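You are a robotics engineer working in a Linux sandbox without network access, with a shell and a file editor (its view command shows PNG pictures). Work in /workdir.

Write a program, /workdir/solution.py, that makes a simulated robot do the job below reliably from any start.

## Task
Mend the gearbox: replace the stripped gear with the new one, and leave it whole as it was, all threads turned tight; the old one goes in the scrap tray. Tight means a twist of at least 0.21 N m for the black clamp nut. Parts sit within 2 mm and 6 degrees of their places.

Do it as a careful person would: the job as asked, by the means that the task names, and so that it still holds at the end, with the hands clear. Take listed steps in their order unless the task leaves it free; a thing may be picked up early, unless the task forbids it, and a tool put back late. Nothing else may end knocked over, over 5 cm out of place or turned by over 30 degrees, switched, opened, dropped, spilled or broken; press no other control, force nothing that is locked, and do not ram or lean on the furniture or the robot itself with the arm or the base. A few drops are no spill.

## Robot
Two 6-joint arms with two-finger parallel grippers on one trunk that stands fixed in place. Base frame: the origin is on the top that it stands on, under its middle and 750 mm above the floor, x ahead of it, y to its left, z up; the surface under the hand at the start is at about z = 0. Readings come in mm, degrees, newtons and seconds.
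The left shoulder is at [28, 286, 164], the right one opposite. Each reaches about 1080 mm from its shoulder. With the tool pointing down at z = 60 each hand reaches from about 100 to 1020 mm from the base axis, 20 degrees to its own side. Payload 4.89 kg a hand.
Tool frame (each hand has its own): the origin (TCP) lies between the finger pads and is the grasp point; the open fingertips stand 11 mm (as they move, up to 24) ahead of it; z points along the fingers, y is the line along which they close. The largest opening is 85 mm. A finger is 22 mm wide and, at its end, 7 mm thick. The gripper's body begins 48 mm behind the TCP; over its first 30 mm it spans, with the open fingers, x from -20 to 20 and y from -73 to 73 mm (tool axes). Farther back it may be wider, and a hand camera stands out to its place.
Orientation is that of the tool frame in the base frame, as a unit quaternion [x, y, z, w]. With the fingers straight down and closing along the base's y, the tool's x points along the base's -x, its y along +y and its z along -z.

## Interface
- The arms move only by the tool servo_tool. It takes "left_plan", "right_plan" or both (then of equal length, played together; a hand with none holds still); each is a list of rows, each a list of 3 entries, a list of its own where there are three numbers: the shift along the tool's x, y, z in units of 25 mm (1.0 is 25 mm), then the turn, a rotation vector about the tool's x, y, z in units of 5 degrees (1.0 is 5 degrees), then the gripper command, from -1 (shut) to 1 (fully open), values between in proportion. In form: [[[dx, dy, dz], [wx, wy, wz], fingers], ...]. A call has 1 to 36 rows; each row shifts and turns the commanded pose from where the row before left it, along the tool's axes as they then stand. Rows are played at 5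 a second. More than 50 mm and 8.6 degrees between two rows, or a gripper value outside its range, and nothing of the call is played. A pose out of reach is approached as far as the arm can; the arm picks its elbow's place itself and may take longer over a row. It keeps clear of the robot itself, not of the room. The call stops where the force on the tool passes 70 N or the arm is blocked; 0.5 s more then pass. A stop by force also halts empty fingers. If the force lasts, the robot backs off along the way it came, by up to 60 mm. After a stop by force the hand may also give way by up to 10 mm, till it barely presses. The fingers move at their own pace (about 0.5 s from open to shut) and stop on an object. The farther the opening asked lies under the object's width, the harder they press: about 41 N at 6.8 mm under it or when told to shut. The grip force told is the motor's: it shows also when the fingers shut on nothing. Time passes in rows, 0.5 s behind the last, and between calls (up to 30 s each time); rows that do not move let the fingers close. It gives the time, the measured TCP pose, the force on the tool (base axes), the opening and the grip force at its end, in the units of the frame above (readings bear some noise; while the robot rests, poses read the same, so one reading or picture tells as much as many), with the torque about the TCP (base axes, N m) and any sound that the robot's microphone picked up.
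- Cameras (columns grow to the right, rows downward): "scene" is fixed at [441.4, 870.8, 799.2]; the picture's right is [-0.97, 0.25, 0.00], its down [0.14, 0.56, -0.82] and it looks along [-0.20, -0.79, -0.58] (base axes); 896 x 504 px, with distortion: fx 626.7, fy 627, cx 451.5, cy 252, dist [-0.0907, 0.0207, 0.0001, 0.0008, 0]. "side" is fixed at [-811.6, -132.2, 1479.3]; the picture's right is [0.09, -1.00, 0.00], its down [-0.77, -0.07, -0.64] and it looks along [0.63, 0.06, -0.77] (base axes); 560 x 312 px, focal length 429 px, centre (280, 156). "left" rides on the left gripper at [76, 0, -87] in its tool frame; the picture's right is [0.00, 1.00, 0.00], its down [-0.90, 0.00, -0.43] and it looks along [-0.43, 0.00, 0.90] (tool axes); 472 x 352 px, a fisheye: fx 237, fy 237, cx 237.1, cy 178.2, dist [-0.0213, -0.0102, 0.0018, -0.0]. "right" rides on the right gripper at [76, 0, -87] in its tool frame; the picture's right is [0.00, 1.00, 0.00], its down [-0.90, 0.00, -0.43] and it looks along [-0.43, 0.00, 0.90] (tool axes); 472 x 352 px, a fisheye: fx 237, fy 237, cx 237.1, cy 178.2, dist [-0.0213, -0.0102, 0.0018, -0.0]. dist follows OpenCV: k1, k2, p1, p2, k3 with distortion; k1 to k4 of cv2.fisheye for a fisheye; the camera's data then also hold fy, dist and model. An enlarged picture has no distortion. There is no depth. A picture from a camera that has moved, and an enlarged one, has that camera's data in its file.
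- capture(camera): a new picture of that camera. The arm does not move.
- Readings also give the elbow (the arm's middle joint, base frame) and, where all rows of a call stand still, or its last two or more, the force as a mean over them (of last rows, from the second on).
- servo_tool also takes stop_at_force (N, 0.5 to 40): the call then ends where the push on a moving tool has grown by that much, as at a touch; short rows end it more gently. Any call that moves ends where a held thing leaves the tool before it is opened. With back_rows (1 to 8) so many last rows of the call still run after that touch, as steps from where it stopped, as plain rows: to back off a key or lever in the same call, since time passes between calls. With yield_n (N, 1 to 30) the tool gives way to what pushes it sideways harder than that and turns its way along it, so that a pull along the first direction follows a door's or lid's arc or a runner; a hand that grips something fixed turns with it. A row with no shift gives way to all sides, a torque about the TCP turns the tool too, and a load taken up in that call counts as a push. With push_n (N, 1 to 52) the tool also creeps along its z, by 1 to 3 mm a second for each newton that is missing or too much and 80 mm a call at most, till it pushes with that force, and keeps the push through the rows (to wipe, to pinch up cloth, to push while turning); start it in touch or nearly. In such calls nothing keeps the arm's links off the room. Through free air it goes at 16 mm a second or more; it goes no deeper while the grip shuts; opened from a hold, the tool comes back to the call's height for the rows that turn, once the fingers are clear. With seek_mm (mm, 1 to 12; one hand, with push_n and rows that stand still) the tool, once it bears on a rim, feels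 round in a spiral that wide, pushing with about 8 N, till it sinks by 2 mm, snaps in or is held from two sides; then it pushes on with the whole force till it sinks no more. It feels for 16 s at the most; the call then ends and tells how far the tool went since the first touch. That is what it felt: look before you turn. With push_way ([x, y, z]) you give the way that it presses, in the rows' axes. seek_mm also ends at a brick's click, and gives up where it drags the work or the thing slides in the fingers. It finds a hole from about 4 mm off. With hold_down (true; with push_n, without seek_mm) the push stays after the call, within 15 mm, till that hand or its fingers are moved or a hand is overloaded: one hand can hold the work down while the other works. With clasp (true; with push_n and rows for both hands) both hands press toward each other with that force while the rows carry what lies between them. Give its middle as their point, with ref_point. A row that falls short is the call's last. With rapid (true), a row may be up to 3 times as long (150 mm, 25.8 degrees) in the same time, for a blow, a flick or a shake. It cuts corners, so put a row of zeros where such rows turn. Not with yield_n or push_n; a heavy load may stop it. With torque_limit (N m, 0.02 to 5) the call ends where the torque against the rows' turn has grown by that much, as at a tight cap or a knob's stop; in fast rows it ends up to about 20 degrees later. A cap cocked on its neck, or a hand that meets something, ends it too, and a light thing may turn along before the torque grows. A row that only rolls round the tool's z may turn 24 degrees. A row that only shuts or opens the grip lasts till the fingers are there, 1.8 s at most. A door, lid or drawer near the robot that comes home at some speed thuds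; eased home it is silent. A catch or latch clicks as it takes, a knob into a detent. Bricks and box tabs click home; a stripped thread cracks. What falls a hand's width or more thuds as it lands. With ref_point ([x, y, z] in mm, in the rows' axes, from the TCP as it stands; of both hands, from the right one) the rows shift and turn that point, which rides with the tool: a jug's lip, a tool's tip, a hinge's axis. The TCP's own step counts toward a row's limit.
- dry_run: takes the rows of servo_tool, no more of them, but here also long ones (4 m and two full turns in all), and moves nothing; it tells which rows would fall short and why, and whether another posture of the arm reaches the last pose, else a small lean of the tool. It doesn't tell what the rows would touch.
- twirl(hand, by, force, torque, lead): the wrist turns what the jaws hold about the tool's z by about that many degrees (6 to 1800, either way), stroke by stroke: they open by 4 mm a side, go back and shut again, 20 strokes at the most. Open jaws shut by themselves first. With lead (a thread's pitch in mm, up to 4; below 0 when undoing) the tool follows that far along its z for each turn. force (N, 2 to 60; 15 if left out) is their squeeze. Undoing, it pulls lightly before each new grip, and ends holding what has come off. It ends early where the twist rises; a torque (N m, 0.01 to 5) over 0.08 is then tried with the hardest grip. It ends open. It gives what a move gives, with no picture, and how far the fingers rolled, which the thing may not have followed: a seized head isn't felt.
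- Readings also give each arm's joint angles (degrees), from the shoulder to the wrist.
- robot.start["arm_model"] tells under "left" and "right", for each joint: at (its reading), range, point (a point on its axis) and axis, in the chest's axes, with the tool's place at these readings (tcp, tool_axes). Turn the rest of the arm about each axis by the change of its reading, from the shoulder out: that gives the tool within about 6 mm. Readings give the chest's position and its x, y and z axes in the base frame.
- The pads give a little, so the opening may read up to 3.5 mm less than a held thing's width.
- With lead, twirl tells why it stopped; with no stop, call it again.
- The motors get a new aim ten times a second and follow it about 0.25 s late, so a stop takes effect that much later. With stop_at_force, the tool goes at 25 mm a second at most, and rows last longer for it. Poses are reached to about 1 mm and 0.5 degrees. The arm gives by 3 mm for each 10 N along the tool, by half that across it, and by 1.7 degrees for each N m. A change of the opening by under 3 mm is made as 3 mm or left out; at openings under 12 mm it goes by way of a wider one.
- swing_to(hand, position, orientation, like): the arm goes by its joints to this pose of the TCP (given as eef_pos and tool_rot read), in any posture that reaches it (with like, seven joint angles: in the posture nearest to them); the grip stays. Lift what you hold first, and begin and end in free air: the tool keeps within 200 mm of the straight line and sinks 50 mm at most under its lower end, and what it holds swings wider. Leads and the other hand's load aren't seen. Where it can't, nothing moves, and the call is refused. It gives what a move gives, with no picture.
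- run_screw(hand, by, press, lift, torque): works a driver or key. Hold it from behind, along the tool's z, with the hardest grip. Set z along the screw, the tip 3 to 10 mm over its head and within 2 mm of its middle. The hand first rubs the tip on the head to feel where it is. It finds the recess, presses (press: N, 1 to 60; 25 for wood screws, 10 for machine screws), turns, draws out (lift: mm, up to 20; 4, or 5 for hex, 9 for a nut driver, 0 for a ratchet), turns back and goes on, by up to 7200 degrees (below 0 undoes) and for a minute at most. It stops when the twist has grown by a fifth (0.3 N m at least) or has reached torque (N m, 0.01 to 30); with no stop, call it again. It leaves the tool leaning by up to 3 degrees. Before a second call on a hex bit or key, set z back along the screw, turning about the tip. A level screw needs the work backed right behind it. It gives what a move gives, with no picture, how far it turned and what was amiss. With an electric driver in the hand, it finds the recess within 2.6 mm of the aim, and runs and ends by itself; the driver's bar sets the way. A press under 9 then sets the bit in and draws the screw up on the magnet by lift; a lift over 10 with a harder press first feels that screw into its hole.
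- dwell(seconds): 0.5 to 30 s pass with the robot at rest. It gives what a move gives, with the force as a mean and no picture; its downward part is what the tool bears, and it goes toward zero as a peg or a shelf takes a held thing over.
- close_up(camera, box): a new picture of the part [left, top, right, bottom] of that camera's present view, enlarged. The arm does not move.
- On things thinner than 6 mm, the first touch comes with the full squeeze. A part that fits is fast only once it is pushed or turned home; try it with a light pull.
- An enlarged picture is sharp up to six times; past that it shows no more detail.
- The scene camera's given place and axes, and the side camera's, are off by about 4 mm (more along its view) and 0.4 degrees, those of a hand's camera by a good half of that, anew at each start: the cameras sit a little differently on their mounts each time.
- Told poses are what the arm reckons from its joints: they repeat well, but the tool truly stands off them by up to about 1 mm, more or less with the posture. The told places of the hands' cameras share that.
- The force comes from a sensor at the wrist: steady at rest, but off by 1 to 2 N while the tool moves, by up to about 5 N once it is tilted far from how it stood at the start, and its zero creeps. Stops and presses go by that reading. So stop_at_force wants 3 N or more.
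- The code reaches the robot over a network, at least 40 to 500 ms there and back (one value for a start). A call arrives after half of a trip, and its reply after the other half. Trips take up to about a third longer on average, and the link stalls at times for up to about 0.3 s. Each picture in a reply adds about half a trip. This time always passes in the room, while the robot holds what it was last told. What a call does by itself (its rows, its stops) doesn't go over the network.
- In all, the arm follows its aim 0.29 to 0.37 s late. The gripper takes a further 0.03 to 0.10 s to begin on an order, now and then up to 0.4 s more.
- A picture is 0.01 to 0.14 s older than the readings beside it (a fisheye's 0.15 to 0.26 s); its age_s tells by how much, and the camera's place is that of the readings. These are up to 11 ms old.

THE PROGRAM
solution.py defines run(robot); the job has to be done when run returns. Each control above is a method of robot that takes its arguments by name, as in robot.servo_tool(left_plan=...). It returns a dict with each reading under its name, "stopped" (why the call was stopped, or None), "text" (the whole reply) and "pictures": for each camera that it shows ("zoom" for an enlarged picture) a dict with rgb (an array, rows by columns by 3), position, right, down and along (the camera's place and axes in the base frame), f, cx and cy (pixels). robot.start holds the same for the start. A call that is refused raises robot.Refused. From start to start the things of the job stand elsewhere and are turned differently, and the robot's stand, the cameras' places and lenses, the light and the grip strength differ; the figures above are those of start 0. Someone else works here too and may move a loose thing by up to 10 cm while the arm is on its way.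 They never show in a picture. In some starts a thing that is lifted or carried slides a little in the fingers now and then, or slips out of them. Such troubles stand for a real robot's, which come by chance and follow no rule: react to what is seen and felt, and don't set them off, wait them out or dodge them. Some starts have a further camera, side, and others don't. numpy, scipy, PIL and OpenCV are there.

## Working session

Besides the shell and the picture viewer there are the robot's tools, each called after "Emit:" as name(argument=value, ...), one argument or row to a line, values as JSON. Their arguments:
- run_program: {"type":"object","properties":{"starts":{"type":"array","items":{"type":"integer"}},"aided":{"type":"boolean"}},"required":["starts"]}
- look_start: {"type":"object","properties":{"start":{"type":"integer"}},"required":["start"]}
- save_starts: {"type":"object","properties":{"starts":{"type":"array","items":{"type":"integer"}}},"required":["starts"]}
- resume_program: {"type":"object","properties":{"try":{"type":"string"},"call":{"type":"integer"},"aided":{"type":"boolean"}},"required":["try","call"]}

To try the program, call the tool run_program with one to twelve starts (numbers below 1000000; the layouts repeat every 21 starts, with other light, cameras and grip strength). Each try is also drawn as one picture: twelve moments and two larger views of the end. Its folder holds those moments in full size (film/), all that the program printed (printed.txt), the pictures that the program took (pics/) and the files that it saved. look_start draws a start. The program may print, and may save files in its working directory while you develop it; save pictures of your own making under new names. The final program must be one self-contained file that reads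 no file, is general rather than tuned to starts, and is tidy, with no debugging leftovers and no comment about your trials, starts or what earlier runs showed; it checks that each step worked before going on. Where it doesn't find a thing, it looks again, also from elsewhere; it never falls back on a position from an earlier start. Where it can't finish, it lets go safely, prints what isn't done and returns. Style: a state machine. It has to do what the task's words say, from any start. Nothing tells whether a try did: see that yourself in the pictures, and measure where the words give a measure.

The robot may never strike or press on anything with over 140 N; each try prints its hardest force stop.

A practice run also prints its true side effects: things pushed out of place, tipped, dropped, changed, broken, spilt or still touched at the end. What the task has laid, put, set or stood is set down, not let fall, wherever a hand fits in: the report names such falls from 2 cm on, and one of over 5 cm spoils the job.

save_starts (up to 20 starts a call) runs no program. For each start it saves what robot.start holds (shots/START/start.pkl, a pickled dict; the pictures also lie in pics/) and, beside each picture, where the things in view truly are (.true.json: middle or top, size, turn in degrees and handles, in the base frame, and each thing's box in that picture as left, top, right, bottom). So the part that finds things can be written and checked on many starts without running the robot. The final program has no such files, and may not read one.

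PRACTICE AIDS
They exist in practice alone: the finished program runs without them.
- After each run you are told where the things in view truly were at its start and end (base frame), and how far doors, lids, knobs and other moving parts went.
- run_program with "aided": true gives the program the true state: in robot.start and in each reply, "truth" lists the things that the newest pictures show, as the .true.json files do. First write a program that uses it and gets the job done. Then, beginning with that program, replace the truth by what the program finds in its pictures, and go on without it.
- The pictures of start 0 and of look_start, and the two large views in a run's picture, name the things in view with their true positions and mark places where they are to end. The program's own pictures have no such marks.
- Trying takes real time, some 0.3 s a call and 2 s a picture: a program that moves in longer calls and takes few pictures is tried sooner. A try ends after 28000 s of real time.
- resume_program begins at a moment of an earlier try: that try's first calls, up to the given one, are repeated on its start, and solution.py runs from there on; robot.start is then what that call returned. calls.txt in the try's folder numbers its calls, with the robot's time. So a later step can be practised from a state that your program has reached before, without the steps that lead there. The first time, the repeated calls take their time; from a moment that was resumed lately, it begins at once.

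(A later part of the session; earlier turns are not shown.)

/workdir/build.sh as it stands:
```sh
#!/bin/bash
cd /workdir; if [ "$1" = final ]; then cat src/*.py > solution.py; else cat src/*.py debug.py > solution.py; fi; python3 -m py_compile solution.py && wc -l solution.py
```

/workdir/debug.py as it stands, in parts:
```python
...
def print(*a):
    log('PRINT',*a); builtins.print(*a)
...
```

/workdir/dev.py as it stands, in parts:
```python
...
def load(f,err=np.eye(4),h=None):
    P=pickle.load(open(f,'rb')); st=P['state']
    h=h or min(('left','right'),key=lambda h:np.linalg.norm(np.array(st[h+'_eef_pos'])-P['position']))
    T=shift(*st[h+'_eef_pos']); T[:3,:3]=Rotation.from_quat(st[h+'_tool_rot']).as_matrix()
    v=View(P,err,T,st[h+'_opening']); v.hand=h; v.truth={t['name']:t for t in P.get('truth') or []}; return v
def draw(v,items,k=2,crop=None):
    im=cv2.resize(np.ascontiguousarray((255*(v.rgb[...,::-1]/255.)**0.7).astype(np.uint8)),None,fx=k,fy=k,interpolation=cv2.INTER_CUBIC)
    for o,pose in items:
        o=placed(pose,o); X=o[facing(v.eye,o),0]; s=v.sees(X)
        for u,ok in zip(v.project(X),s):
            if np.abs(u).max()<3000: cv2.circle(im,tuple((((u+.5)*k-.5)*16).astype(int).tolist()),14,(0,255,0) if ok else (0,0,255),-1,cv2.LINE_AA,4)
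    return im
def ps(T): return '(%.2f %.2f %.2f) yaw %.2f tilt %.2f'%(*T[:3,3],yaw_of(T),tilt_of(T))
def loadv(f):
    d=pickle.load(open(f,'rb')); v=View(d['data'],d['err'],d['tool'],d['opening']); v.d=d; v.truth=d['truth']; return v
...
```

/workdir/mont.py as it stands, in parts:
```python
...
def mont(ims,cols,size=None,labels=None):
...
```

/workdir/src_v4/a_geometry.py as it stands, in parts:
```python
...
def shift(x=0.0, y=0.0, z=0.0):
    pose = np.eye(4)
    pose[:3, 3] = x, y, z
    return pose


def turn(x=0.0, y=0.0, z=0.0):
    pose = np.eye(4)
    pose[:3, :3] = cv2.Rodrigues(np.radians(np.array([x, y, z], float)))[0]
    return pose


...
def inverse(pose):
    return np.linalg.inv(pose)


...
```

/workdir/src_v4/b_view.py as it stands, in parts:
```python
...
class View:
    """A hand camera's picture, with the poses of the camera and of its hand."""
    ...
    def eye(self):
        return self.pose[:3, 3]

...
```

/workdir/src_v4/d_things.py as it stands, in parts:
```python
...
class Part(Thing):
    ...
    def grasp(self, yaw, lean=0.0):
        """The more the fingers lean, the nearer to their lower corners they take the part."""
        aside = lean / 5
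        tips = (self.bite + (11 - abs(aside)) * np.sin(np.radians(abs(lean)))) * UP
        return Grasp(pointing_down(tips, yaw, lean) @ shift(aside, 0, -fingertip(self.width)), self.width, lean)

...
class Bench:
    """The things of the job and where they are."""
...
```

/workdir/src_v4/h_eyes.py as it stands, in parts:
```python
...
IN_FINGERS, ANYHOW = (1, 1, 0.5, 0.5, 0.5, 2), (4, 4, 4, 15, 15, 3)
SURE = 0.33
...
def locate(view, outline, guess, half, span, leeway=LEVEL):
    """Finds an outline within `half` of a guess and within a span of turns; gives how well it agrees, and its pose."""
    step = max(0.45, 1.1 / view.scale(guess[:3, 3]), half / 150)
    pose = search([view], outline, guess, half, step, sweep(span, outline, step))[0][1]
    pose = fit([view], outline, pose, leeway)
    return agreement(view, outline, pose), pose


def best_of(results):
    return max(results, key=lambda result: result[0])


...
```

View /workdir/runs/026_start228/film.png

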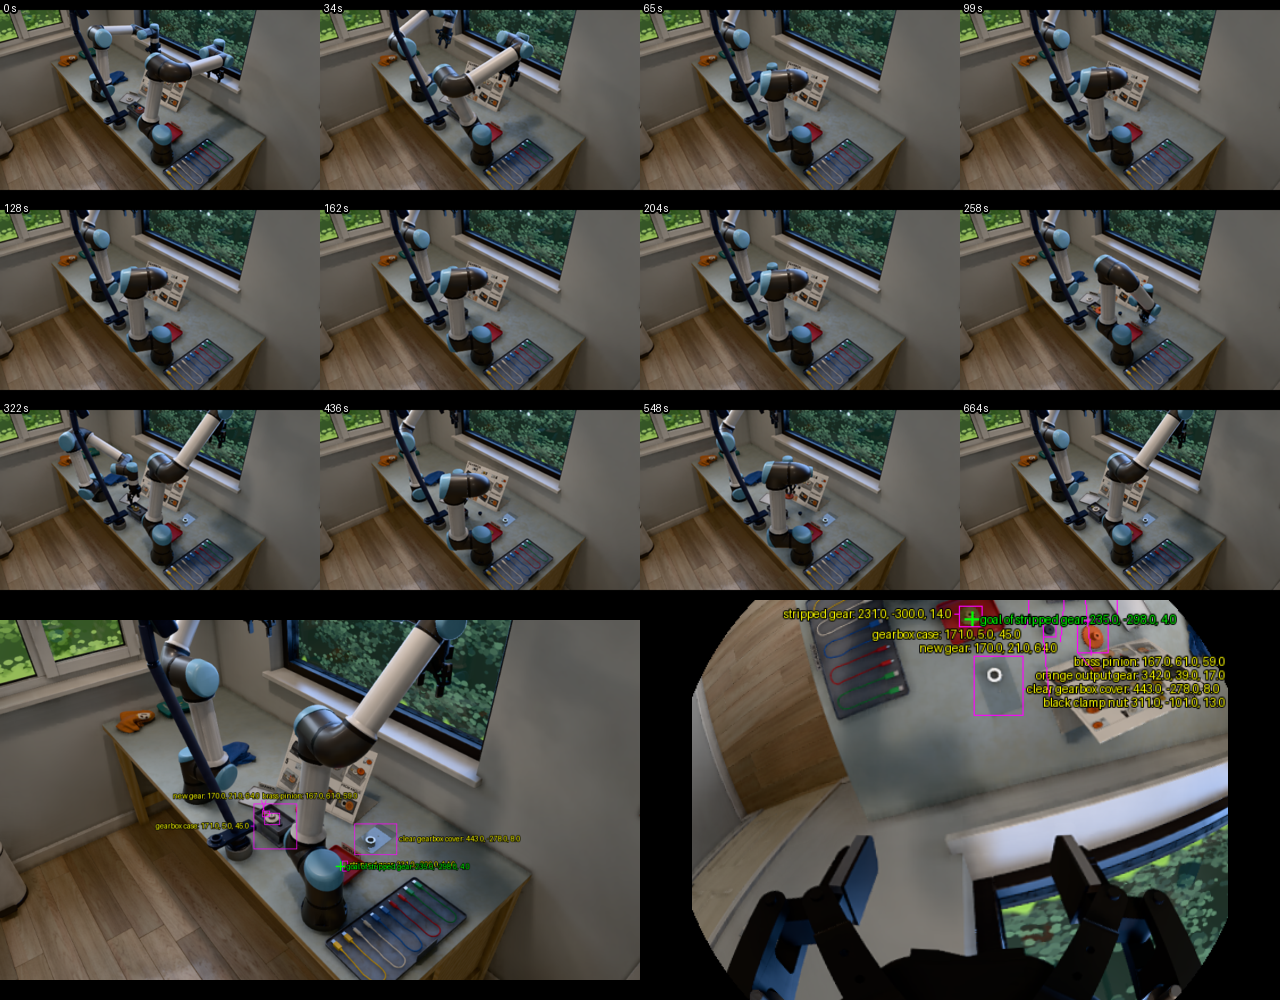

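```bash
cd /workdir; ls runs/026_start228; ls runs/026_start228/pics | tail -70 | tr '\n' ' '; sed -n 150,260p runs/026_start228/calls.txt | cut -c1-200
```

```text
calls.txt
film
film.png
pics
printed.txt
solution.py
201_zoom.json 201_zoom.png 204_zoom.json 204_zoom.png 208_zoom.json 208_zoom.png 209_zoom.json 209_zoom.png 220_zoom.json 220_zoom.png 221_left.json 221_left.png 228_zoom.json 228_zoom.png 234_zoom.json 234_zoom.png 236_zoom.json 236_zoom.png 242_zoom.json 242_zoom.png 243_zoom.json 243_zoom.png 252_zoom.json 252_zoom.png 253_zoom.json 253_zoom.png 256_zoom.json 256_zoom.png 258_zoom.json 258_zoom.png 265_zoom.json 265_zoom.png 266_zoom.json 266_zoom.png 285_zoom.json 285_zoom.png 286_zoom.json 286_zoom.png 303_zoom.json 303_zoom.png 304_zoom.json 304_zoom.png 317_zoom.json 317_zoom.png 323_zoom.json 323_zoom.png 330_zoom.json 330_zoom.png 336_zoom.json 336_zoom.png 343_zoom.json 343_zoom.png 354_zoom.json 354_zoom.png 360_zoom.json 360_zoom.png 365_zoom.json 365_zoom.png 368_zoom.json 368_zoom.png 374_zoom.json 374_zoom.png 379_zoom.json 379_zoom.png 382_zoom.json 382_zoom.png 387_zoom.json 387_zoom.png 393_zoom.json 393_zoom.png 150 278.2 s dry_run
151 279.9 s servo_tool
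152 280.0 s close_up
153 282.2 s servo_tool
154 284.2 s servo_tool
155 286.4 s servo_tool
156 287.5 s servo_tool
157 289.2 s servo_tool
158 290.5 s servo_tool
159 290.6 s close_up
160 293.9 s dry_run
161 298.9 s servo_tool
162 299.2 s dry_run
163 304.3 s servo_tool
164 305.4 s servo_tool
165 306.3 s servo_tool
166 306.4 s close_up
167 310.6 s servo_tool
168 311.5 s servo_tool
169 311.6 s close_up
170 316.6 s servo_tool
171 317.6 s servo_tool
172 317.6 s close_up
173 322.3 s servo_tool
174 323.2 s servo_tool
175 323.6 s close_up
176 324.2 s close_up
177 328.3 s servo_tool
178 329.6 s servo_tool
179 331.9 s servo_tool
180 333.0 s servo_tool
181 336.5 s servo_tool
182 336.7 s dry_run
183 338.8 s servo_tool
184 338.9 s dry_run
185 341.4 s servo_tool
186 341.5 s close_up
187 342.0 s capture
188 343.6 s servo_tool
189 345.7 s servo_tool
190 348.3 s servo_tool
191 349.4 s servo_tool
192 351.1 s servo_tool
193 352.2 s servo_tool
194 352.3 s close_up
195 354.1 s dry_run
196 359.6 s servo_tool
197 359.8 s dry_run
198 363.6 s servo_tool
199 363.7 s close_up
200 366.4 s servo_tool
201 366.4 s close_up
202 368.7 s servo_tool
203 369.8 s servo_tool
204 371.7 s servo_tool
205 371.8 s dry_run
206 373.9 s servo_tool
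207 374.0 s close_up
208 374.5 s close_up
209 376.4 s servo_tool
210 378.5 s servo_tool
211 379.8 s servo_tool
212 384.8 s servo_tool
213 385.9 s servo_tool
214 387.4 s servo_tool
215 388.7 s servo_tool
216 388.8 s close_up
217 389.7 s close_up
218 390.9 s dry_run
219 392.6 s servo_tool
220 392.7 s close_up
221 395.4 s servo_tool
222 395.5 s close_up
223 397.9 s servo_tool
224 399.4 s servo_tool
225 401.3 s servo_tool
226 401.5 s dry_run
227 404.6 s servo_tool
228 404.6 s close_up
229 405.1 s close_up
230 407.1 s servo_tool
231 409.0 s servo_tool
232 410.3 s servo_tool
233 411.6 s servo_tool
234 412.9 s servo_tool
235 414.2 s servo_tool
236 415.7 s servo_tool
237 417.2 s servo_tool
238 419.2 s servo_tool
239 436.5 s servo_tool
240 437.6 s servo_tool
241 439.3 s servo_tool
242 440.4 s servo_tool
243 441.3 s servo_tool
244 443.4 s servo_tool
245 443.5 s dry_run
246 444.8 s servo_tool
247 444.9 s close_up
248 445.5 s close_up
249 447.4 s servo_tool
250 449.0 s servo_tool
251 450.3 s servo_tool
252 451.6 s servo_tool
253 452.9 s servo_tool
254 454.2 s servo_tool
255 455.5 s servo_tool
256 456.7 s servo_tool
257 458.4 s servo_tool
258 464.3 s servo_tool
259 465.5 s servo_tool
260 467.5 s servo_tool
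```

```bash
cd /workdir && ./build.sh && cat mont.py | head -30; python3 mont.py v/a.jpg 4 400 runs/026_start228/pics/{253,256,258,265,266,285,286,304,317,323,343,354}_zoom.png
```

```text
2014 solution.py
import cv2,numpy as np
def mont(ims,cols,size=None,labels=None):
    if size is None: size=(ims[0].shape[1],ims[0].shape[0])
    o=[]
    for i,im in enumerate(ims):
        if im.ndim==2: im=cv2.cvtColor(im,cv2.COLOR_GRAY2BGR)
        im=cv2.resize(im,size,interpolation=cv2.INTER_AREA if size[0]<im.shape[1] else cv2.INTER_CUBIC)
        if labels is not None: cv2.putText(im,str(labels[i]),(4,16),cv2.FONT_HERSHEY_SIMPLEX,0.55,(0,255,255),2)
        o.append(im)
    while len(o)%cols: o.append(np.zeros_like(o[0]))
    return np.vstack([np.hstack(o[i:i+cols]) for i in range(0,len(o),cols)])
if __name__=='__main__':
    import sys,os
    out,cols,w=sys.argv[1],int(sys.argv[2]),int(sys.argv[3])
    fs=sys.argv[4:]
    ims=[cv2.imread(f) for f in fs]
    h=int(w*ims[0].shape[0]/ims[0].shape[1])
    cv2.imwrite(out,mont(ims,cols,(w,h),[os.path.basename(f)[:-4] for f in fs]))
```

View /workdir/v/a.jpg

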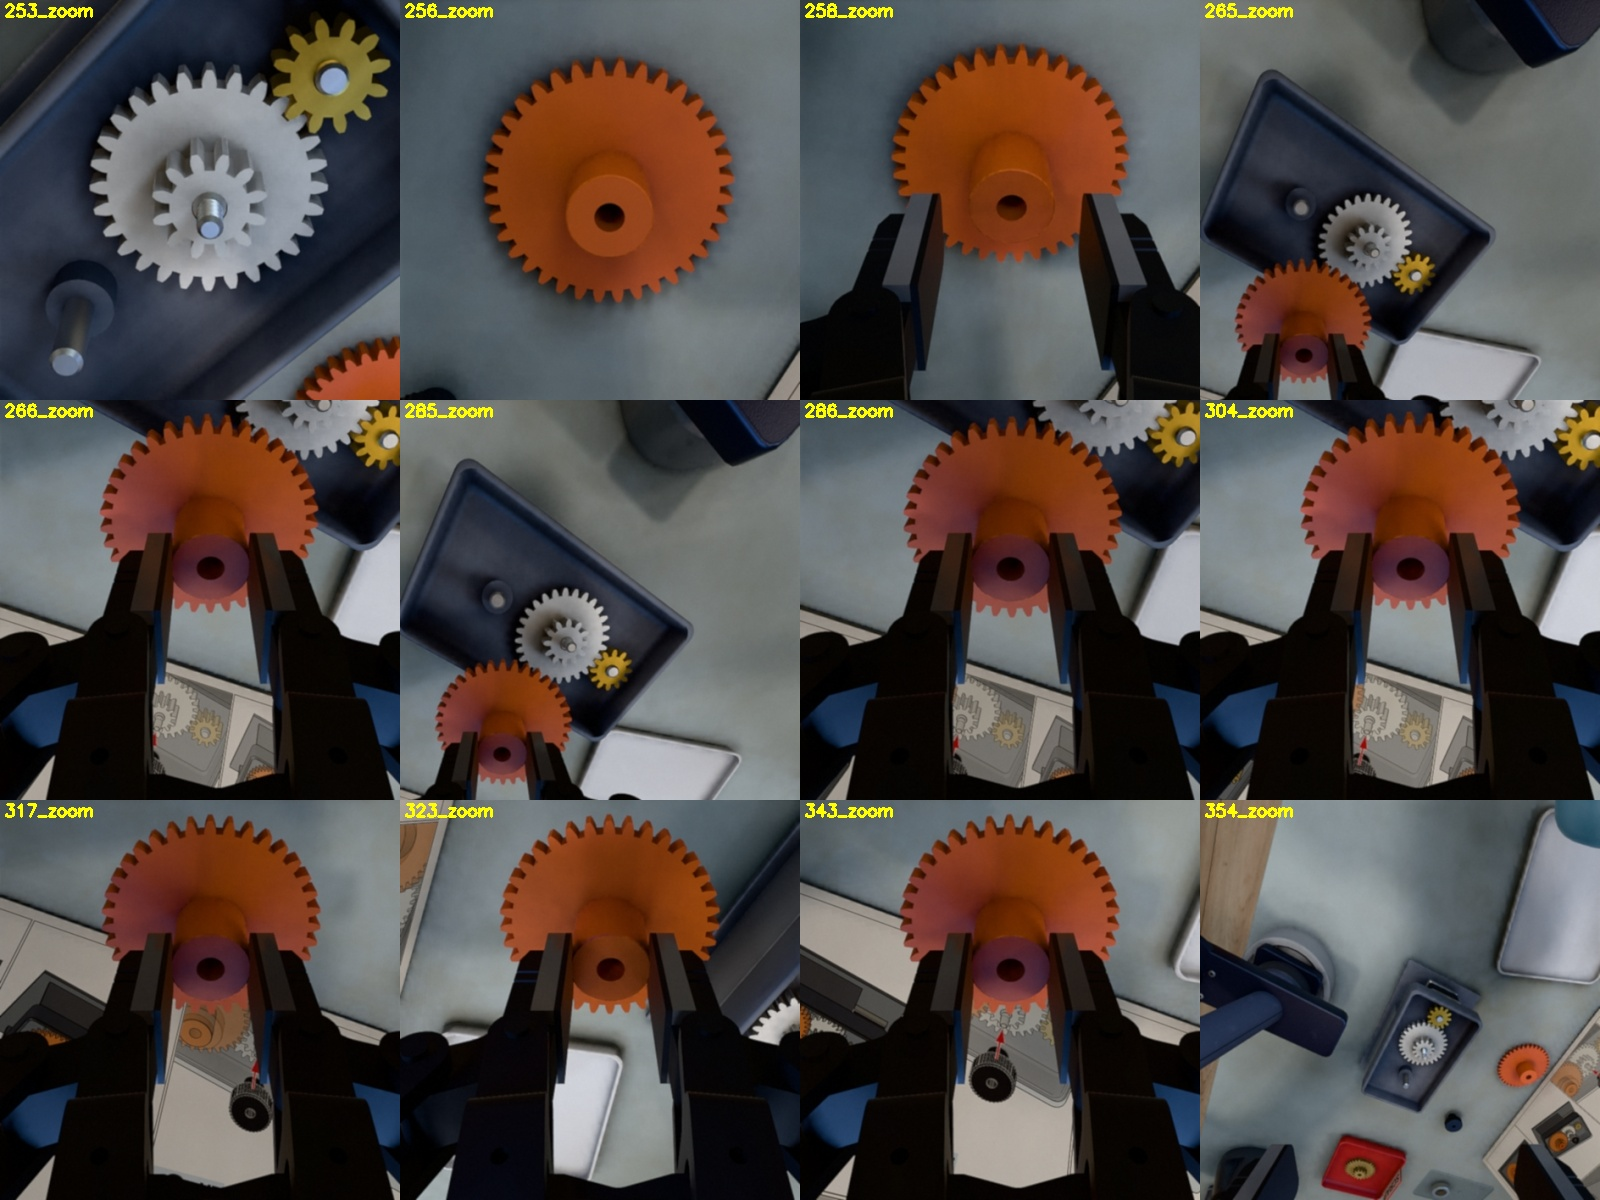

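Emit:
run_program(
  starts=[228,231,232,233],
  aided=true,
)

```text
start 228: the program ran to its end; ended at 580 s after 357 calls; force stops 0; side effects: none; picture: runs/027_start228/film.png
truly, at the start (base frame, mm): gearbox case middle [174.0, 8.0, 45.0], turned -84.0 degrees; brass pinion middle [169.0, 64.0, 59.0], turned -84.0 degrees; new gear middle [237.0, 217.0, 14.0], turned -66.0 degrees; orange output gear middle [177.0, -24.0, 82.0], turned -84.0 degrees; clear gearbox cover middle [174.0, 8.0, 84.0], turned -84.0 degrees; black clamp nut middle [173.0, 24.0, 93.0], turned -84.0 degrees; stripped gear middle [173.0, 24.0, 64.0], turned -84.0 degrees; gearbox leaflet middle [482.0, 61.0, 133.0], turned -79.0 degrees; spares tray middle [240.0, 219.0, 21.0], turned -66.0 degrees
truly, at the end (base frame, mm): gearbox case middle [172.0, 6.0, 45.0], turned -84.0 degrees; brass pinion middle [165.0, 62.0, 59.0], turned -84.0 degrees; new gear middle [170.0, 22.0, 64.0], turned -84.0 degrees; orange output gear middle [176.0, -26.0, 82.0], turned -83.0 degrees; clear gearbox cover middle [172.0, 6.0, 84.0], turned -84.0 degrees; black clamp nut middle [170.0, 22.0, 93.0], turned -79.0 degrees; stripped gear middle [232.0, -299.0, 14.0], turned -144.0 degrees; gears scrap top [235.0, -298.0, 4.0], turned -84.0 degrees
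The gearbox is mended.

start 231: the program ran to its end; ended at 719 s after 374 calls; force stops 0; side effects: none; picture: runs/027_start231/film.png
truly, at the start (base frame, mm): gearbox case middle [142.0, -8.0, 45.0], turned -72.0 degrees; brass pinion middle [125.0, 45.0, 59.0], turned -72.0 degrees; new gear middle [237.0, 250.0, 14.0], turned -83.0 degrees; orange output gear middle [152.0, -38.0, 82.0], turned -72.0 degrees; clear gearbox cover middle [142.0, -8.0, 84.0], turned -72.0 degrees; black clamp nut middle [137.0, 7.0, 93.0], turned -72.0 degrees; stripped gear middle [137.0, 7.0, 64.0], turned -72.0 degrees; gears scrap top [212.0, -373.0, 4.0], turned -73.0 degrees; gearbox leaflet middle [468.0, -89.0, 133.0], turned -99.0 degrees
truly, at the end (base frame, mm): gearbox case middle [141.0, -9.0, 45.0], turned -71.0 degrees; brass pinion middle [123.0, 44.0, 59.0], turned -71.0 degrees; new gear middle [136.0, 6.0, 64.0], turned -71.0 degrees; orange output gear middle [151.0, -40.0, 82.0], turned -71.0 degrees; clear gearbox cover middle [141.0, -10.0, 84.0], turned -71.0 degrees; black clamp nut middle [136.0, 6.0, 93.0], turned -106.0 degrees; stripped gear middle [212.0, -377.0, 14.0], turned -9.0 degrees; gears scrap top [212.0, -373.0, 4.0], turned -73.0 degrees
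The gearbox is mended.

start 232: the program ran to its end; ended at 570 s after 318 calls; force stops 0; side effects: none; picture: runs/027_start232/film.png
truly, at the start (base frame, mm): gearbox case middle [199.0, 56.0, 45.0], turned -116.0 degrees; brass pinion middle [224.0, 106.0, 59.0], turned -116.0 degrees; new gear middle [206.0, 311.0, 14.0], turned -89.0 degrees; orange output gear middle [185.0, 27.0, 82.0], turned -116.0 degrees; clear gearbox cover middle [199.0, 56.0, 84.0], turned -116.0 degrees; black clamp nut middle [206.0, 70.0, 93.0], turned -116.0 degrees; stripped gear middle [206.0, 70.0, 64.0], turned -116.0 degrees; gears scrap top [230.0, -295.0, 4.0], turned -64.0 degrees; gearbox leaflet middle [435.0, 66.0, 133.0], turned -91.0 degrees; blue t-shirt middle [311.0, 572.0, 28.0], its own corners (two of the hem, then the upper outer ends) [[252.0, 520.0, 2.0], [290.0, 608.0, 1.0], [369.0, 508.0, 1.0], [327.0, 525.0, 37.0]], the middle of its top edge [335.0, 535.0, 29.0], 22% lying open
truly, at the end (base frame, mm): gearbox case middle [197.0, 56.0, 45.0], turned -117.0 degrees; brass pinion middle [223.0, 106.0, 59.0], turned -117.0 degrees; new gear middle [204.0, 70.0, 64.0], turned -117.0 degrees; orange output gear middle [182.0, 28.0, 82.0], turned -117.0 degrees; clear gearbox cover middle [197.0, 56.0, 84.0], turned -117.0 degrees; black clamp nut middle [204.0, 70.0, 93.0], turned -169.0 degrees; stripped gear middle [232.0, -299.0, 14.0], turned -63.0 degrees; gears scrap top [230.0, -295.0, 4.0], turned -64.0 degrees
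The gearbox is mended.

start 233: the program ran to its end; ended at 619 s after 312 calls; force stops 0; side effects: none; picture: runs/027_start233/film.png
truly, at the start (base frame, mm): gearbox case middle [208.0, 21.0, 45.0], turned -73.0 degrees; brass pinion middle [192.0, 75.0, 59.0], turned -73.0 degrees; new gear middle [207.0, 235.0, 14.0], turned -108.0 degrees; orange output gear middle [218.0, -9.0, 82.0], turned -73.0 degrees; clear gearbox cover middle [208.0, 21.0, 84.0], turned -73.0 degrees; black clamp nut middle [203.0, 36.0, 93.0], turned -73.0 degrees; stripped gear middle [203.0, 36.0, 64.0], turned -73.0 degrees; gears scrap top [203.0, -343.0, 4.0], turned -94.0 degrees; gearbox leaflet middle [470.0, 9.0, 133.0], turned -85.0 degrees; spares tray middle [211.0, 233.0, 21.0], turned -108.0 degrees; blue t-shirt middle [311.0, 522.0, 28.0], its own corners (two of the hem, then the upper outer ends) [[252.0, 470.0, 2.0], [290.0, 558.0, 1.0], [369.0, 458.0, 1.0], [327.0, 475.0, 37.0]], the middle of its top edge [335.0, 485.0, 29.0], 22% lying open
truly, at the end (base frame, mm): gearbox case middle [207.0, 20.0, 45.0], turned -72.0 degrees; brass pinion middle [190.0, 74.0, 59.0], turned -72.0 degrees; new gear middle [202.0, 36.0, 64.0], turned -72.0 degrees; orange output gear middle [217.0, -10.0, 82.0], turned -72.0 degrees; clear gearbox cover middle [208.0, 21.0, 84.0], turned -72.0 degrees; black clamp nut middle [202.0, 36.0, 93.0], turned 170.0 degrees; stripped gear middle [209.0, -328.0, 14.0], turned -154.0 degrees; gears scrap top [203.0, -343.0, 4.0], turned -94.0 degrees
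The gearbox is mended.
```

```bash
cd /workdir && cat runs/026_start228/pics/266_zoom.json; echo; grep -n "STATE\|calibrate" runs/027_start228/log.txt | sed -n 1,200p | grep -n "output gear\|calibr" ; cat st.sh
```

```text
{"position": [161.7, -33.2, 238.2], "right": [-0.5838, 0.8119, 0.0027], "down": [0.7325, 0.5252, 0.4331], "along": [0.3502, 0.2548, -0.9014], "f": 523.7, "cx": 242.1, "cy": 117.9, "age_s": 0.249}
4:79:43/70   calibrate right None (-1.81 4.01 -1.66) (-0.05 0.12 0.07) err (-0.8 0.1 -7.0) y-1 truetilt 0
15:233:147/250 STATE approach output gear table right cpu47
16:246:151/257 STATE take output gear table right cpu50
17:253:155/264 STATE lift output gear table right cpu50
18:255:156/267 STATE set_down output gear table right cpu50
19:265:162/276 STATE release output gear table right cpu51
21:321:181/310   calibrate left None (-0.25 -2.49 0.75) (-0.06 -0.14 -0.10) err (-0.3 -1.0 -7.0) y0 truetilt 0
32:409:228/379 STATE approach output gear case right cpu69
33:415:231/384 STATE take output gear case right cpu70
34:426:237/393 STATE lift output gear case right cpu71
35:428:238/395 STATE aim output gear case right cpu71
36:442:243/399 STATE seat output gear case right cpu72
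37:447:245/405 STATE release output gear case right cpu72
#!/bin/bash
# st.sh run_start from to : log lines between call numbers
f=$(ls -d /workdir/runs/${1/_/_start})/log.txt
awk -F/ -v a=$2 -v b=$3 '$1+0>=a && $1+0<=b' $f | sed 's/   */ /g; s/stop_at_force/saf/' | sed "s#head pan.*\]##" | cut -c1-${4:-230}
```

```bash
cd /workdir && ./st.sh 027_228 228 250 | head -50; cat >> dev.py <<'EOF'
import json
def loadp(f,err=np.eye(4),opening=85,ref='runs/027_start228/v010.pkl'):
    d=json.load(open(f+'.json')); d['rgb']=cv2.imread(f+'.png')[...,::-1].copy()
    v=View(d,err,np.eye(4),opening); r=loadv(ref)
    v.tool=v.told@inverse(r.told)@r.tool; return v
EOF
cat > t30.py <<'EOF'
from dev import *
err=shift(-1.81,4.01,-1.66)@turn(-0.05,0.12,0.07)
b=Bench(); part=b.output
hold=inverse(part.grasp(0).tool)
ims=[]
for k in (266,286,304,317,323,330,336,343):
    v=loadp('runs/026_start228/pics/%d_zoom'%k,err,23)
    expected=v.tool@hold
    outline = part.outline if hold[2, 2] < -0.9 else np.vstack([part.outline, part.underside])
    share, pose = locate(v, outline, expected, 4, min(part.period, 10), IN_FINGERS)
    res=[locate(v, outline, expected @ shift(z=-down), 8, min(part.period, 20), ANYHOW) for down in (0, 3, 6)]
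    print(k,'%.2f'%share,ps(inverse(v.tool)@pose),*['| %.2f %s'%(s,ps(inverse(v.tool)@p)) for s,p in res])
    s2,p2=best_of(res)
    if s2>share+0.1: share,pose=s2,p2
    if share>SURE: hold=inverse(v.tool)@pose
    ims.append(draw(v,[(outline,pose)],1))
cv2.imwrite('v/a.jpg',mont(ims,4,(400,400)))
EOF
python3 t30.py
```

```text
228/379 loc v39 n354 share 0.81 (169.7 22.3 54.3) y96.1 t0.0 d (0.1 -0.0 0.0) -0.1
228/379 sight new gear None (169.7 22.3 54.3) y96.1 t0.0 err (-1.3 -0.7 0.4) y0 truetilt 0
228/379 STATE approach output gear case right cpu69
228/379 plan right lean 0 w 24 (309.6 0.3 36.7) y-143.9 t180.0 taker None
230/384 r 7 (309.8 0.4 152.3) q7 F (-0.6 0.6 0.5) T0.02 op 84.8 0.0
231/384 loc v40 n375 share 0.81 (309.5 -0.0 0.0) y-83.7 t0.0 d (-0.1 -0.4 0.0) 0.2
231/384 loc v40 n375 share 0.58 (308.4 -0.8 4.0) y-83.6 t0.0 d (-1.2 -1.1 0.0) 0.3
231/384 sight output gear None (309.5 -0.0 0.0) y-83.7 t0.0 err (-1.5 -0.0 -0.5) y0 truetilt 0
231/384 STATE take output gear case right cpu70
231/384 plan right lean 0 w 24 (309.5 -0.0 36.7) y-143.7 t180.0 taker None
232/386 r 4 (310.0 0.4 65.0) q7 F (-0.1 0.1 0.4) T0.02 op 35.6 0.1
233/386 loc v41 n375 share 0.81 (309.2 0.4 0.0) y-83.8 t0.0 d (-0.3 0.4 0.0) -0.1
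233/386 loc v41 n375 share 0.40 (307.2 -1.2 4.0) y-83.9 t0.0 d (-2.3 -1.2 0.0) -0.2
233/386 sight output gear None (309.2 0.4 0.0) y-83.8 t0.0 err (-1.8 0.4 -0.5) y0 truetilt 0
234/388 r 3 (308.5 0.4 65.1) q7 F (-0.2 0.0 0.2) T0.01 op 35.6 0.1
235/389 r 3 (309.5 0.3 64.9) q7 F (-0.5 0.4 0.1) T0.02 op 35.6 0.0
235/389 settle (0.29 -0.09 0.16) (-0.14 0.07 0.10)
236/392 r 7 {'saf': 6} (309.5 0.4 36.4) q7 F (-0.1 0.3 0.4) T0.02 op 35.6 0.0
237/393 r 1 (309.5 0.4 36.6) q7 F (0.0 0.3 0.8) T0.02 op 23.5 34.1
237/393 STATE lift output gear case right cpu71
238/395 r 6 (309.4 0.0 151.9) q7 F (-0.1 0.5 0.1) T0.01 op 23.5 34.0
238/395 STATE aim output gear case right cpu71
240/396 r 3 (223.2 10.0 152.1) q16 F (0.1 0.0 -0.3) T0.02 op 23.5 34.0
241/396 loc v42 n279 share 0.78 (171.8 6.9 0.0) y-83.8 t0.0 d (0.5 0.5 0.0) 0.1
241/396 loc v42 n96 share 0.65 (165.7 62.6 54.2) y-83.8 t0.0 d (-0.1 0.0 0.0) 0.0
241/396 loc v42 n96 share 0.65 (165.6 62.6 54.2) y-83.5 t0.0 d (-0.1 0.0 0.0) 0.4
241/396 loc v42 n354 share 0.63 (170.1 22.7 54.3) y95.8 t0.0 d (-0.1 -0.1 0.0) -0.3
241/396 loc v42 n354 share 0.63 (170.1 22.7 54.3) y95.8 t0.0 d (-0.1 -0.1 0.0) -0.3
241/396 sight_case None (171.8 6.9 0.0) y-83.7 t0.0 err (-0.2 -0.1 -7.0) y0 truetilt 0
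242/396 loc v43 n375 share 0.70 (222.7 10.5 115.5) y-84.0 t0.4 d (-0.2 0.6 -0.0) -0.2
242/396 loc v43 n375 share 0.70 (222.7 10.5 115.5) y-84.0 t0.4 d (-0.3 0.6 -0.0) -0.2
242/396 loc v43 n375 share 0.70 (222.7 10.5 115.5) y-84.0 t0.4 d (-0.2 0.6 3.0) -0.2
242/396 loc v43 n375 share 0.70 (222.7 10.5 115.4) y-84.0 t0.4 d (-0.2 0.6 5.9) -0.2
242/396 sight_load True hold (0.0 0.6 36.6) (222.7 10.5 115.5) y-84.0 t0.4 err (-1.2 0.6 -0.0) y-0 truetilt 0
243/399 r 3 (175.7 -25.7 151.9) q18 F (0.1 0.2 -0.3) T0.01 op 23.5 34.4
243/399 STATE seat output gear case right cpu72
244/401 r 6 {'saf': 6} (175.6 -25.6 131.9) q18 F (-0.5 0.3 -0.1) T0.02 op 23.5 33.8
244/401 settle (0.02 -0.04 0.26) (-0.02 0.02 0.04)
245/405 r 21 {'saf': 5} (176.0 -25.6 101.4) q18 F (-0.2 -0.5 0.5) T0.03 op 23.5 33.5 stopped in row 17 (right hand): touch
245/405 sink height -0.2
245/405 STATE release output gear case right cpu72
246/406 r 1 (176.0 -25.6 101.4) q18 F (0.2 0.3 0.1) T0.03 op 35.6 0.1
247/407 r 3 (175.6 -25.9 152.2) q18 F (-0.3 0.0 -0.5) T0.02 op 35.6 0.1
248/408 r 1 (175.6 -25.9 152.1) q18 F (-0.2 0.1 0.1) T0.01 op 84.8 0.1
249/408 loc v44 n279 share 0.52 (171.2 6.9 0.0) y-83.7 t0.0 d (-0.6 0.0 0.0) 0.1
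249/408 loc v44 n96 share 0.60 (165.1 62.2 54.2) y-83.9 t0.0 d (0.1 -0.4 0.0) -0.2
249/408 loc v44 n96 share 0.60 (165.1 62.2 54.2) y-83.6 t0.0 d (0.1 -0.4 0.0) 0.1
249/408 loc v44 n354 share 0.63 (169.7 22.6 54.3) y96.1 t0.0 d (0.1 -0.2 0.0) 0.1
249/408 loc v44 n354 share 0.63 (169.7 22.6 54.3) y96.1 t0.0 d (0.1 -0.2 0.0) 0.1
249/408 loc v44 n375 share 0.68 (175.0 -24.9 65.0) y-83.6 t0.0 d (0.3 -0.1 0.0) -0.1
266 0.06 (3.99 2.93 36.65) yaw -178.48 tilt 179.88 | 0.10 (5.97 5.20 37.70) yaw 177.79 tilt 177.99 | 0.17 (6.48 1.07 43.02) yaw -175.72 tilt 177.85 | 0.16 (5.89 0.92 44.28) yaw -175.85 tilt 178.80
286 0.06 (3.38 2.54 36.96) yaw 175.45 tilt 179.58 | 0.07 (6.49 1.65 38.44) yaw 179.64 tilt 179.45 | 0.13 (6.89 1.64 41.46) yaw -175.83 tilt 178.93 | 0.13 (4.60 1.65 44.19) yaw -175.93 tilt 179.13
304 0.08 (4.03 3.14 36.43) yaw -176.45 tilt 179.75 | 0.10 (5.05 4.04 36.64) yaw 179.62 tilt 179.36 | 0.13 (5.03 4.46 39.47) yaw -179.81 tilt 179.45 | 0.13 (2.70 4.20 42.37) yaw -179.98 tilt 179.11
317 0.06 (2.85 -1.69 37.33) yaw -175.33 tilt 179.95 | 0.11 (6.38 6.11 36.14) yaw 177.56 tilt 179.32 | 0.11 (7.29 1.40 41.93) yaw 179.36 tilt 178.87 | 0.13 (5.36 0.71 44.28) yaw -176.70 tilt 179.29
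323 0.08 (-3.87 -3.44 36.33) yaw -175.17 tilt 179.69 | 0.08 (5.12 -3.47 37.14) yaw -179.93 tilt 179.18 | 0.09 (7.43 0.92 41.00) yaw 180.00 tilt 179.22 | 0.19 (4.82 0.37 45.10) yaw -176.19 tilt 178.07
330 0.06 (-3.25 1.94 36.19) yaw 175.04 tilt 179.64 | 0.06 (6.18 -3.62 36.16) yaw 179.74 tilt 179.32 | 0.08 (7.50 0.99 40.57) yaw 179.88 tilt 179.68 | 0.17 (5.47 0.55 44.28) yaw -176.27 tilt 178.11
336 0.06 (3.84 2.91 36.73) yaw 177.92 tilt 179.76 | 0.08 (6.09 5.51 36.90) yaw 179.43 tilt 179.08 | 0.09 (7.61 1.02 41.58) yaw 179.64 tilt 178.52 | 0.15 (4.20 0.96 45.44) yaw -175.56 tilt 178.93
343 0.09 (-0.56 -1.13 36.83) yaw -178.06 tilt 179.75 | 0.07 (6.08 1.44 38.15) yaw -176.04 tilt 179.03 | 0.09 (7.59 0.85 41.32) yaw 179.30 tilt 178.80 | 0.18 (5.01 0.23 44.51) yaw -176.20 tilt 178.11
```

```bash
cd /workdir && sed -i "s#v010.pkl#v043.pkl#" dev.py && python3 t30.py; python3 -c "
from dev import *
v=loadv('runs/027_start228/v043.pkl'); print(v.rgb.shape,{k:x for k,x in v.data.items() if k!='rgb'}); print(cv2.imread('runs/026_start228/pics/266_zoom.png').shape)"
```

```text
266 0.06 (3.73 2.45 36.82) yaw -178.42 tilt 179.79 | 0.10 (5.67 4.72 37.87) yaw 178.16 tilt 178.77 | 0.14 (7.04 0.34 42.18) yaw 179.02 tilt 179.81 | 0.13 (7.33 0.48 42.49) yaw -175.68 tilt 178.16
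286 0.07 (3.37 -1.83 36.96) yaw -178.92 tilt 179.81 | 0.11 (8.29 0.38 38.07) yaw -176.98 tilt 177.60 | 0.15 (7.94 1.11 42.05) yaw -179.57 tilt 176.47 | 0.13 (6.73 1.32 43.07) yaw 178.33 tilt 176.91
304 0.08 (3.85 2.73 36.57) yaw -176.59 tilt 179.73 | 0.10 (6.99 5.00 36.73) yaw 178.82 tilt 177.74 | 0.12 (4.97 4.49 38.88) yaw 179.53 tilt 178.35 | 0.12 (2.43 3.82 42.72) yaw 179.97 tilt 179.04
317 0.07 (4.10 -1.96 36.72) yaw -176.58 tilt 179.75 | 0.08 (5.90 -4.20 38.06) yaw -179.75 tilt 178.32 | 0.10 (7.03 1.00 42.32) yaw 179.43 tilt 178.45 | 0.11 (3.85 0.62 45.06) yaw -175.34 tilt 179.16
323 0.07 (4.08 4.27 37.02) yaw -179.65 tilt 179.63 | 0.08 (4.94 -3.76 38.10) yaw 179.84 tilt 178.31 | 0.10 (7.10 0.43 41.72) yaw 179.83 tilt 178.87 | 0.17 (4.81 0.13 45.08) yaw -176.14 tilt 178.29
330 0.07 (2.98 4.09 36.60) yaw -176.82 tilt 179.93 | 0.06 (5.77 -4.01 36.65) yaw 179.64 tilt 179.20 | 0.08 (6.97 0.52 41.25) yaw 179.81 tilt 179.14 | 0.11 (7.30 0.39 42.17) yaw 179.43 tilt 178.73
336 0.04 (3.86 3.09 36.91) yaw 176.59 tilt 179.92 | 0.08 (5.69 4.93 37.24) yaw 179.68 tilt 179.01 | 0.08 (7.31 0.55 41.93) yaw 179.87 tilt 178.40 | 0.15 (3.66 0.49 46.16) yaw -175.43 tilt 178.81
343 0.08 (-0.59 -1.57 36.59) yaw -178.28 tilt 179.89 | 0.06 (6.23 1.09 37.79) yaw -175.93 tilt 179.04 | 0.08 (7.20 0.38 41.54) yaw 179.31 tilt 179.18 | 0.15 (5.16 -0.26 44.32) yaw -176.27 tilt 178.13
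(472, 472, 3) {'position': array([161.5, -34.5, 238.5]), 'right': array([-0.59,  0.81,  0.  ]), 'down': array([0.73, 0.53, 0.43]), 'along': array([ 0.35,  0.25, -0.9 ]), 'f': 523.7, 'cx': 242.1, 'cy': 117.9, 'age_s': 0.243}
(472, 472, 3)
```

View /workdir/v/a.jpg

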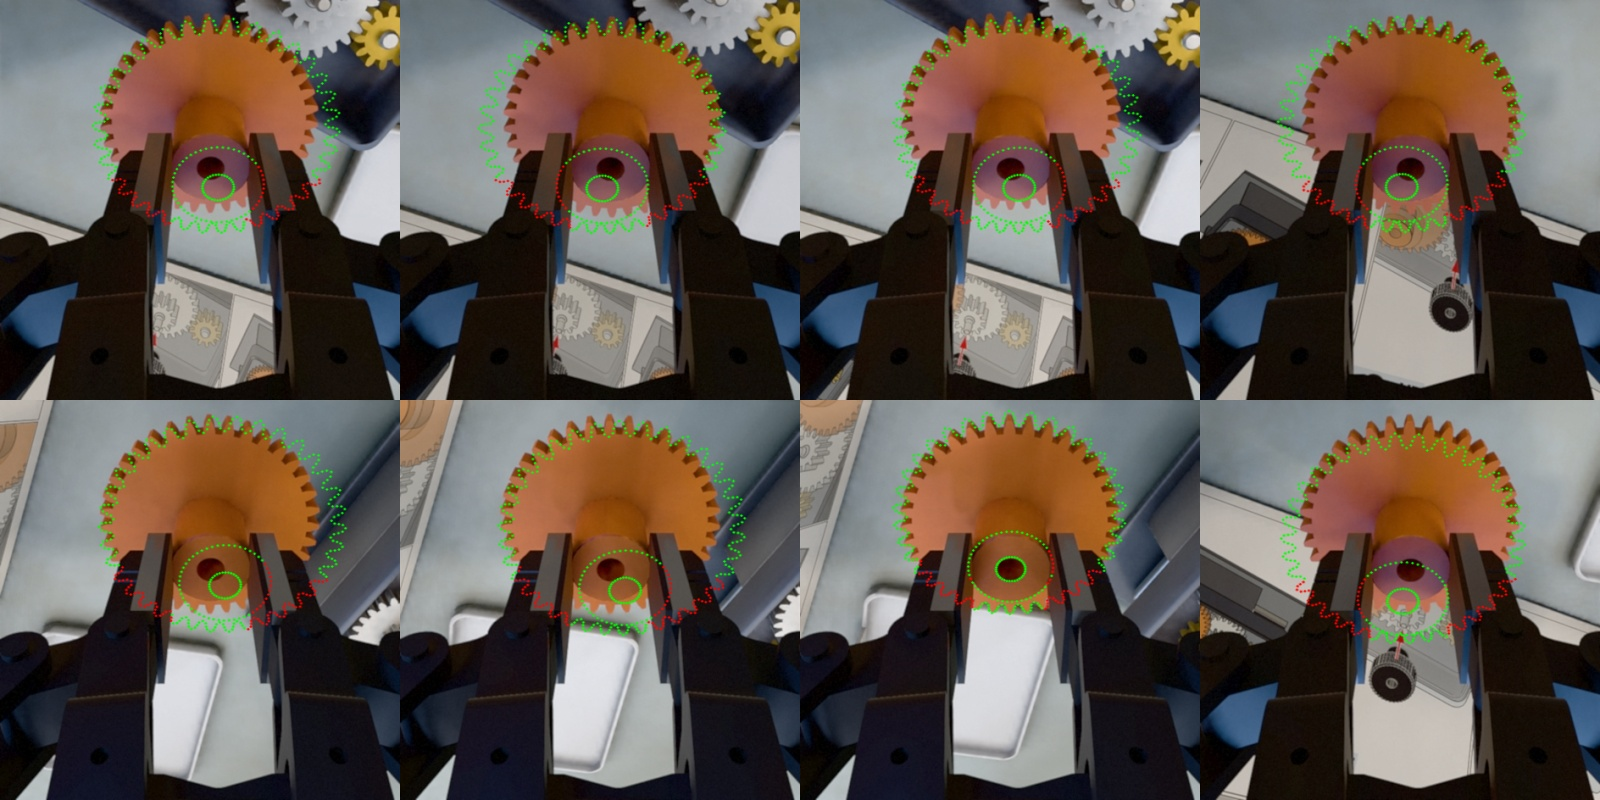

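```bash
cd /workdir && cat > t30.py <<'EOF'
from dev import *
err=shift(-1.81,4.01,-1.66)@turn(-0.05,0.12,0.07)
b=Bench(); part=b.output
hold=inverse(part.grasp(0).tool)
ims=[]
for k in (266,304,343):
    v=loadp('runs/026_start228/pics/%d_zoom'%k,err,23)
    outline = part.outline
    t=time.time()
    res=[locate(v, outline, v.tool@shift(z=12)@turn(y=a)@shift(z=down-12)@hold, 8, 10, ANYHOW)+(down,a) for down in range(0,18,3) for a in (-16,-8,0,8,16)]
    res.sort(key=lambda r:-r[0])
    print(k,time.time()-t,*['\n  %.2f %s %s %s'%(s,ps(inverse(v.tool)@p),d,a) for s,p,d,a in res[:8]])
    ims.append(draw(v,[(outline,res[0][1])],1))
cv2.imwrite('v/a.jpg',mont(ims,3,(400,400)))
EOF
python3 t30.py; grep -h "sight_load" runs/0{12,13,14,15,16,17,18,19,20,21,22,23,24}_*/log.txt | awk '{print $3,$5,$6,$7}' | tr -d '()' | awk '$1!="True" || ($2>2||$2<-2)' | sort | uniq -c | sort -k1nr | head -30
```

```text
266 5.538099527359009 
  0.71 (-1.31 0.37 53.27) yaw -175.99 tilt 179.23 12 0 
  0.71 (-1.31 0.37 53.27) yaw -175.99 tilt 179.23 15 -8 
  0.71 (-1.31 0.37 53.26) yaw -175.99 tilt 179.23 15 0 
  0.71 (-1.30 0.36 53.26) yaw -175.99 tilt 179.22 12 -8 
  0.71 (-1.29 0.37 53.32) yaw -175.99 tilt 179.12 15 8 
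  0.25 (2.30 0.46 48.63) yaw -175.79 tilt 179.17 9 0 
  0.24 (-2.63 0.51 45.35) yaw -175.83 tilt 165.12 9 -16 
  0.23 (-2.55 0.47 44.70) yaw -175.74 tilt 164.37 6 -16
304 5.548188209533691 
  0.71 (-0.11 0.83 52.59) yaw 174.44 tilt 177.45 9 0 
  0.71 (-0.10 0.82 52.59) yaw -175.56 tilt 177.44 15 0 
  0.71 (-0.10 0.82 52.58) yaw -175.55 tilt 177.45 15 8 
  0.71 (-0.10 0.82 52.58) yaw -175.55 tilt 177.45 12 0 
  0.29 (-1.18 0.88 50.81) yaw -175.81 tilt 177.24 15 -8 
  0.24 (-1.64 0.66 49.15) yaw 174.66 tilt 173.67 12 -8 
  0.22 (2.71 -0.47 46.62) yaw -177.06 tilt 173.09 9 8 
  0.21 (-1.75 0.82 43.32) yaw -175.22 tilt 164.08 6 -16
343 5.48560357093811 
  0.65 (-0.98 0.62 52.07) yaw -175.30 tilt 179.03 15 0 
  0.65 (-0.98 0.62 52.07) yaw -175.30 tilt 179.02 12 0 
  0.32 (1.04 0.30 49.54) yaw -175.71 tilt 178.56 9 0 
  0.26 (-2.88 0.73 52.95) yaw 174.52 tilt 165.39 15 -16 
  0.25 (-1.91 0.68 54.15) yaw -175.56 tilt 172.21 15 -8 
  0.23 (-2.38 0.46 49.16) yaw 174.99 tilt 172.99 12 -8 
  0.21 (-2.48 0.58 50.70) yaw -174.93 tilt 164.42 12 -16 
  0.19 (-2.34 0.58 43.42) yaw -174.96 tilt 164.25 6 -16
      1 False 0.5 0.0 37.1
      1 False 17.9 0.0 32.9
      1 True -11.8 0.3 35.3
      1 True -17.6 0.5 32.7
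      1 True -2.1 0.2 29.3
      1 True -2.3 0.3 37.5
      1 True -4.9 -0.4 36.3
      1 True -5.5 -0.9 35.9
      1 True -5.6 0.8 37.0
      1 True -5.7 -0.3 30.3
      1 True -5.7 -1.2 36.9
      1 True -5.7 0.1 36.8
      1 True -5.7 0.6 29.9
      1 True -5.8 0.2 30.4
      1 True -6.2 -0.1 36.7
      1 True -6.2 -0.5 36.6
      1 True -6.5 -0.1 36.0
      1 True -6.7 -0.2 36.9
      1 True -7.2 0.2 38.8
      1 True -7.3 -0.2 35.9
      1 True -7.5 0.7 39.4
      1 True -8.0 -0.6 39.2
      1 True 2.2 -0.1 30.6
      1 True 2.3 -0.6 29.3
      1 True 2.7 0.1 30.0
      1 True 3.7 0.8 30.4
      1 True 4.0 -0.3 35.9
      1 True 4.1 0.7 36.4
      1 True 4.4 0.1 39.8
      1 True 4.9 0.4 30.2grep: runs/013_*/log.txt: No such file or directory
grep: runs/019_*/log.txt: No such file or directory
grep: runs/020_*/log.txt: No such file or directory
grep: runs/021_*/log.txt: No such file or directory
grep: runs/023_*/log.txt: No such file or directory
```

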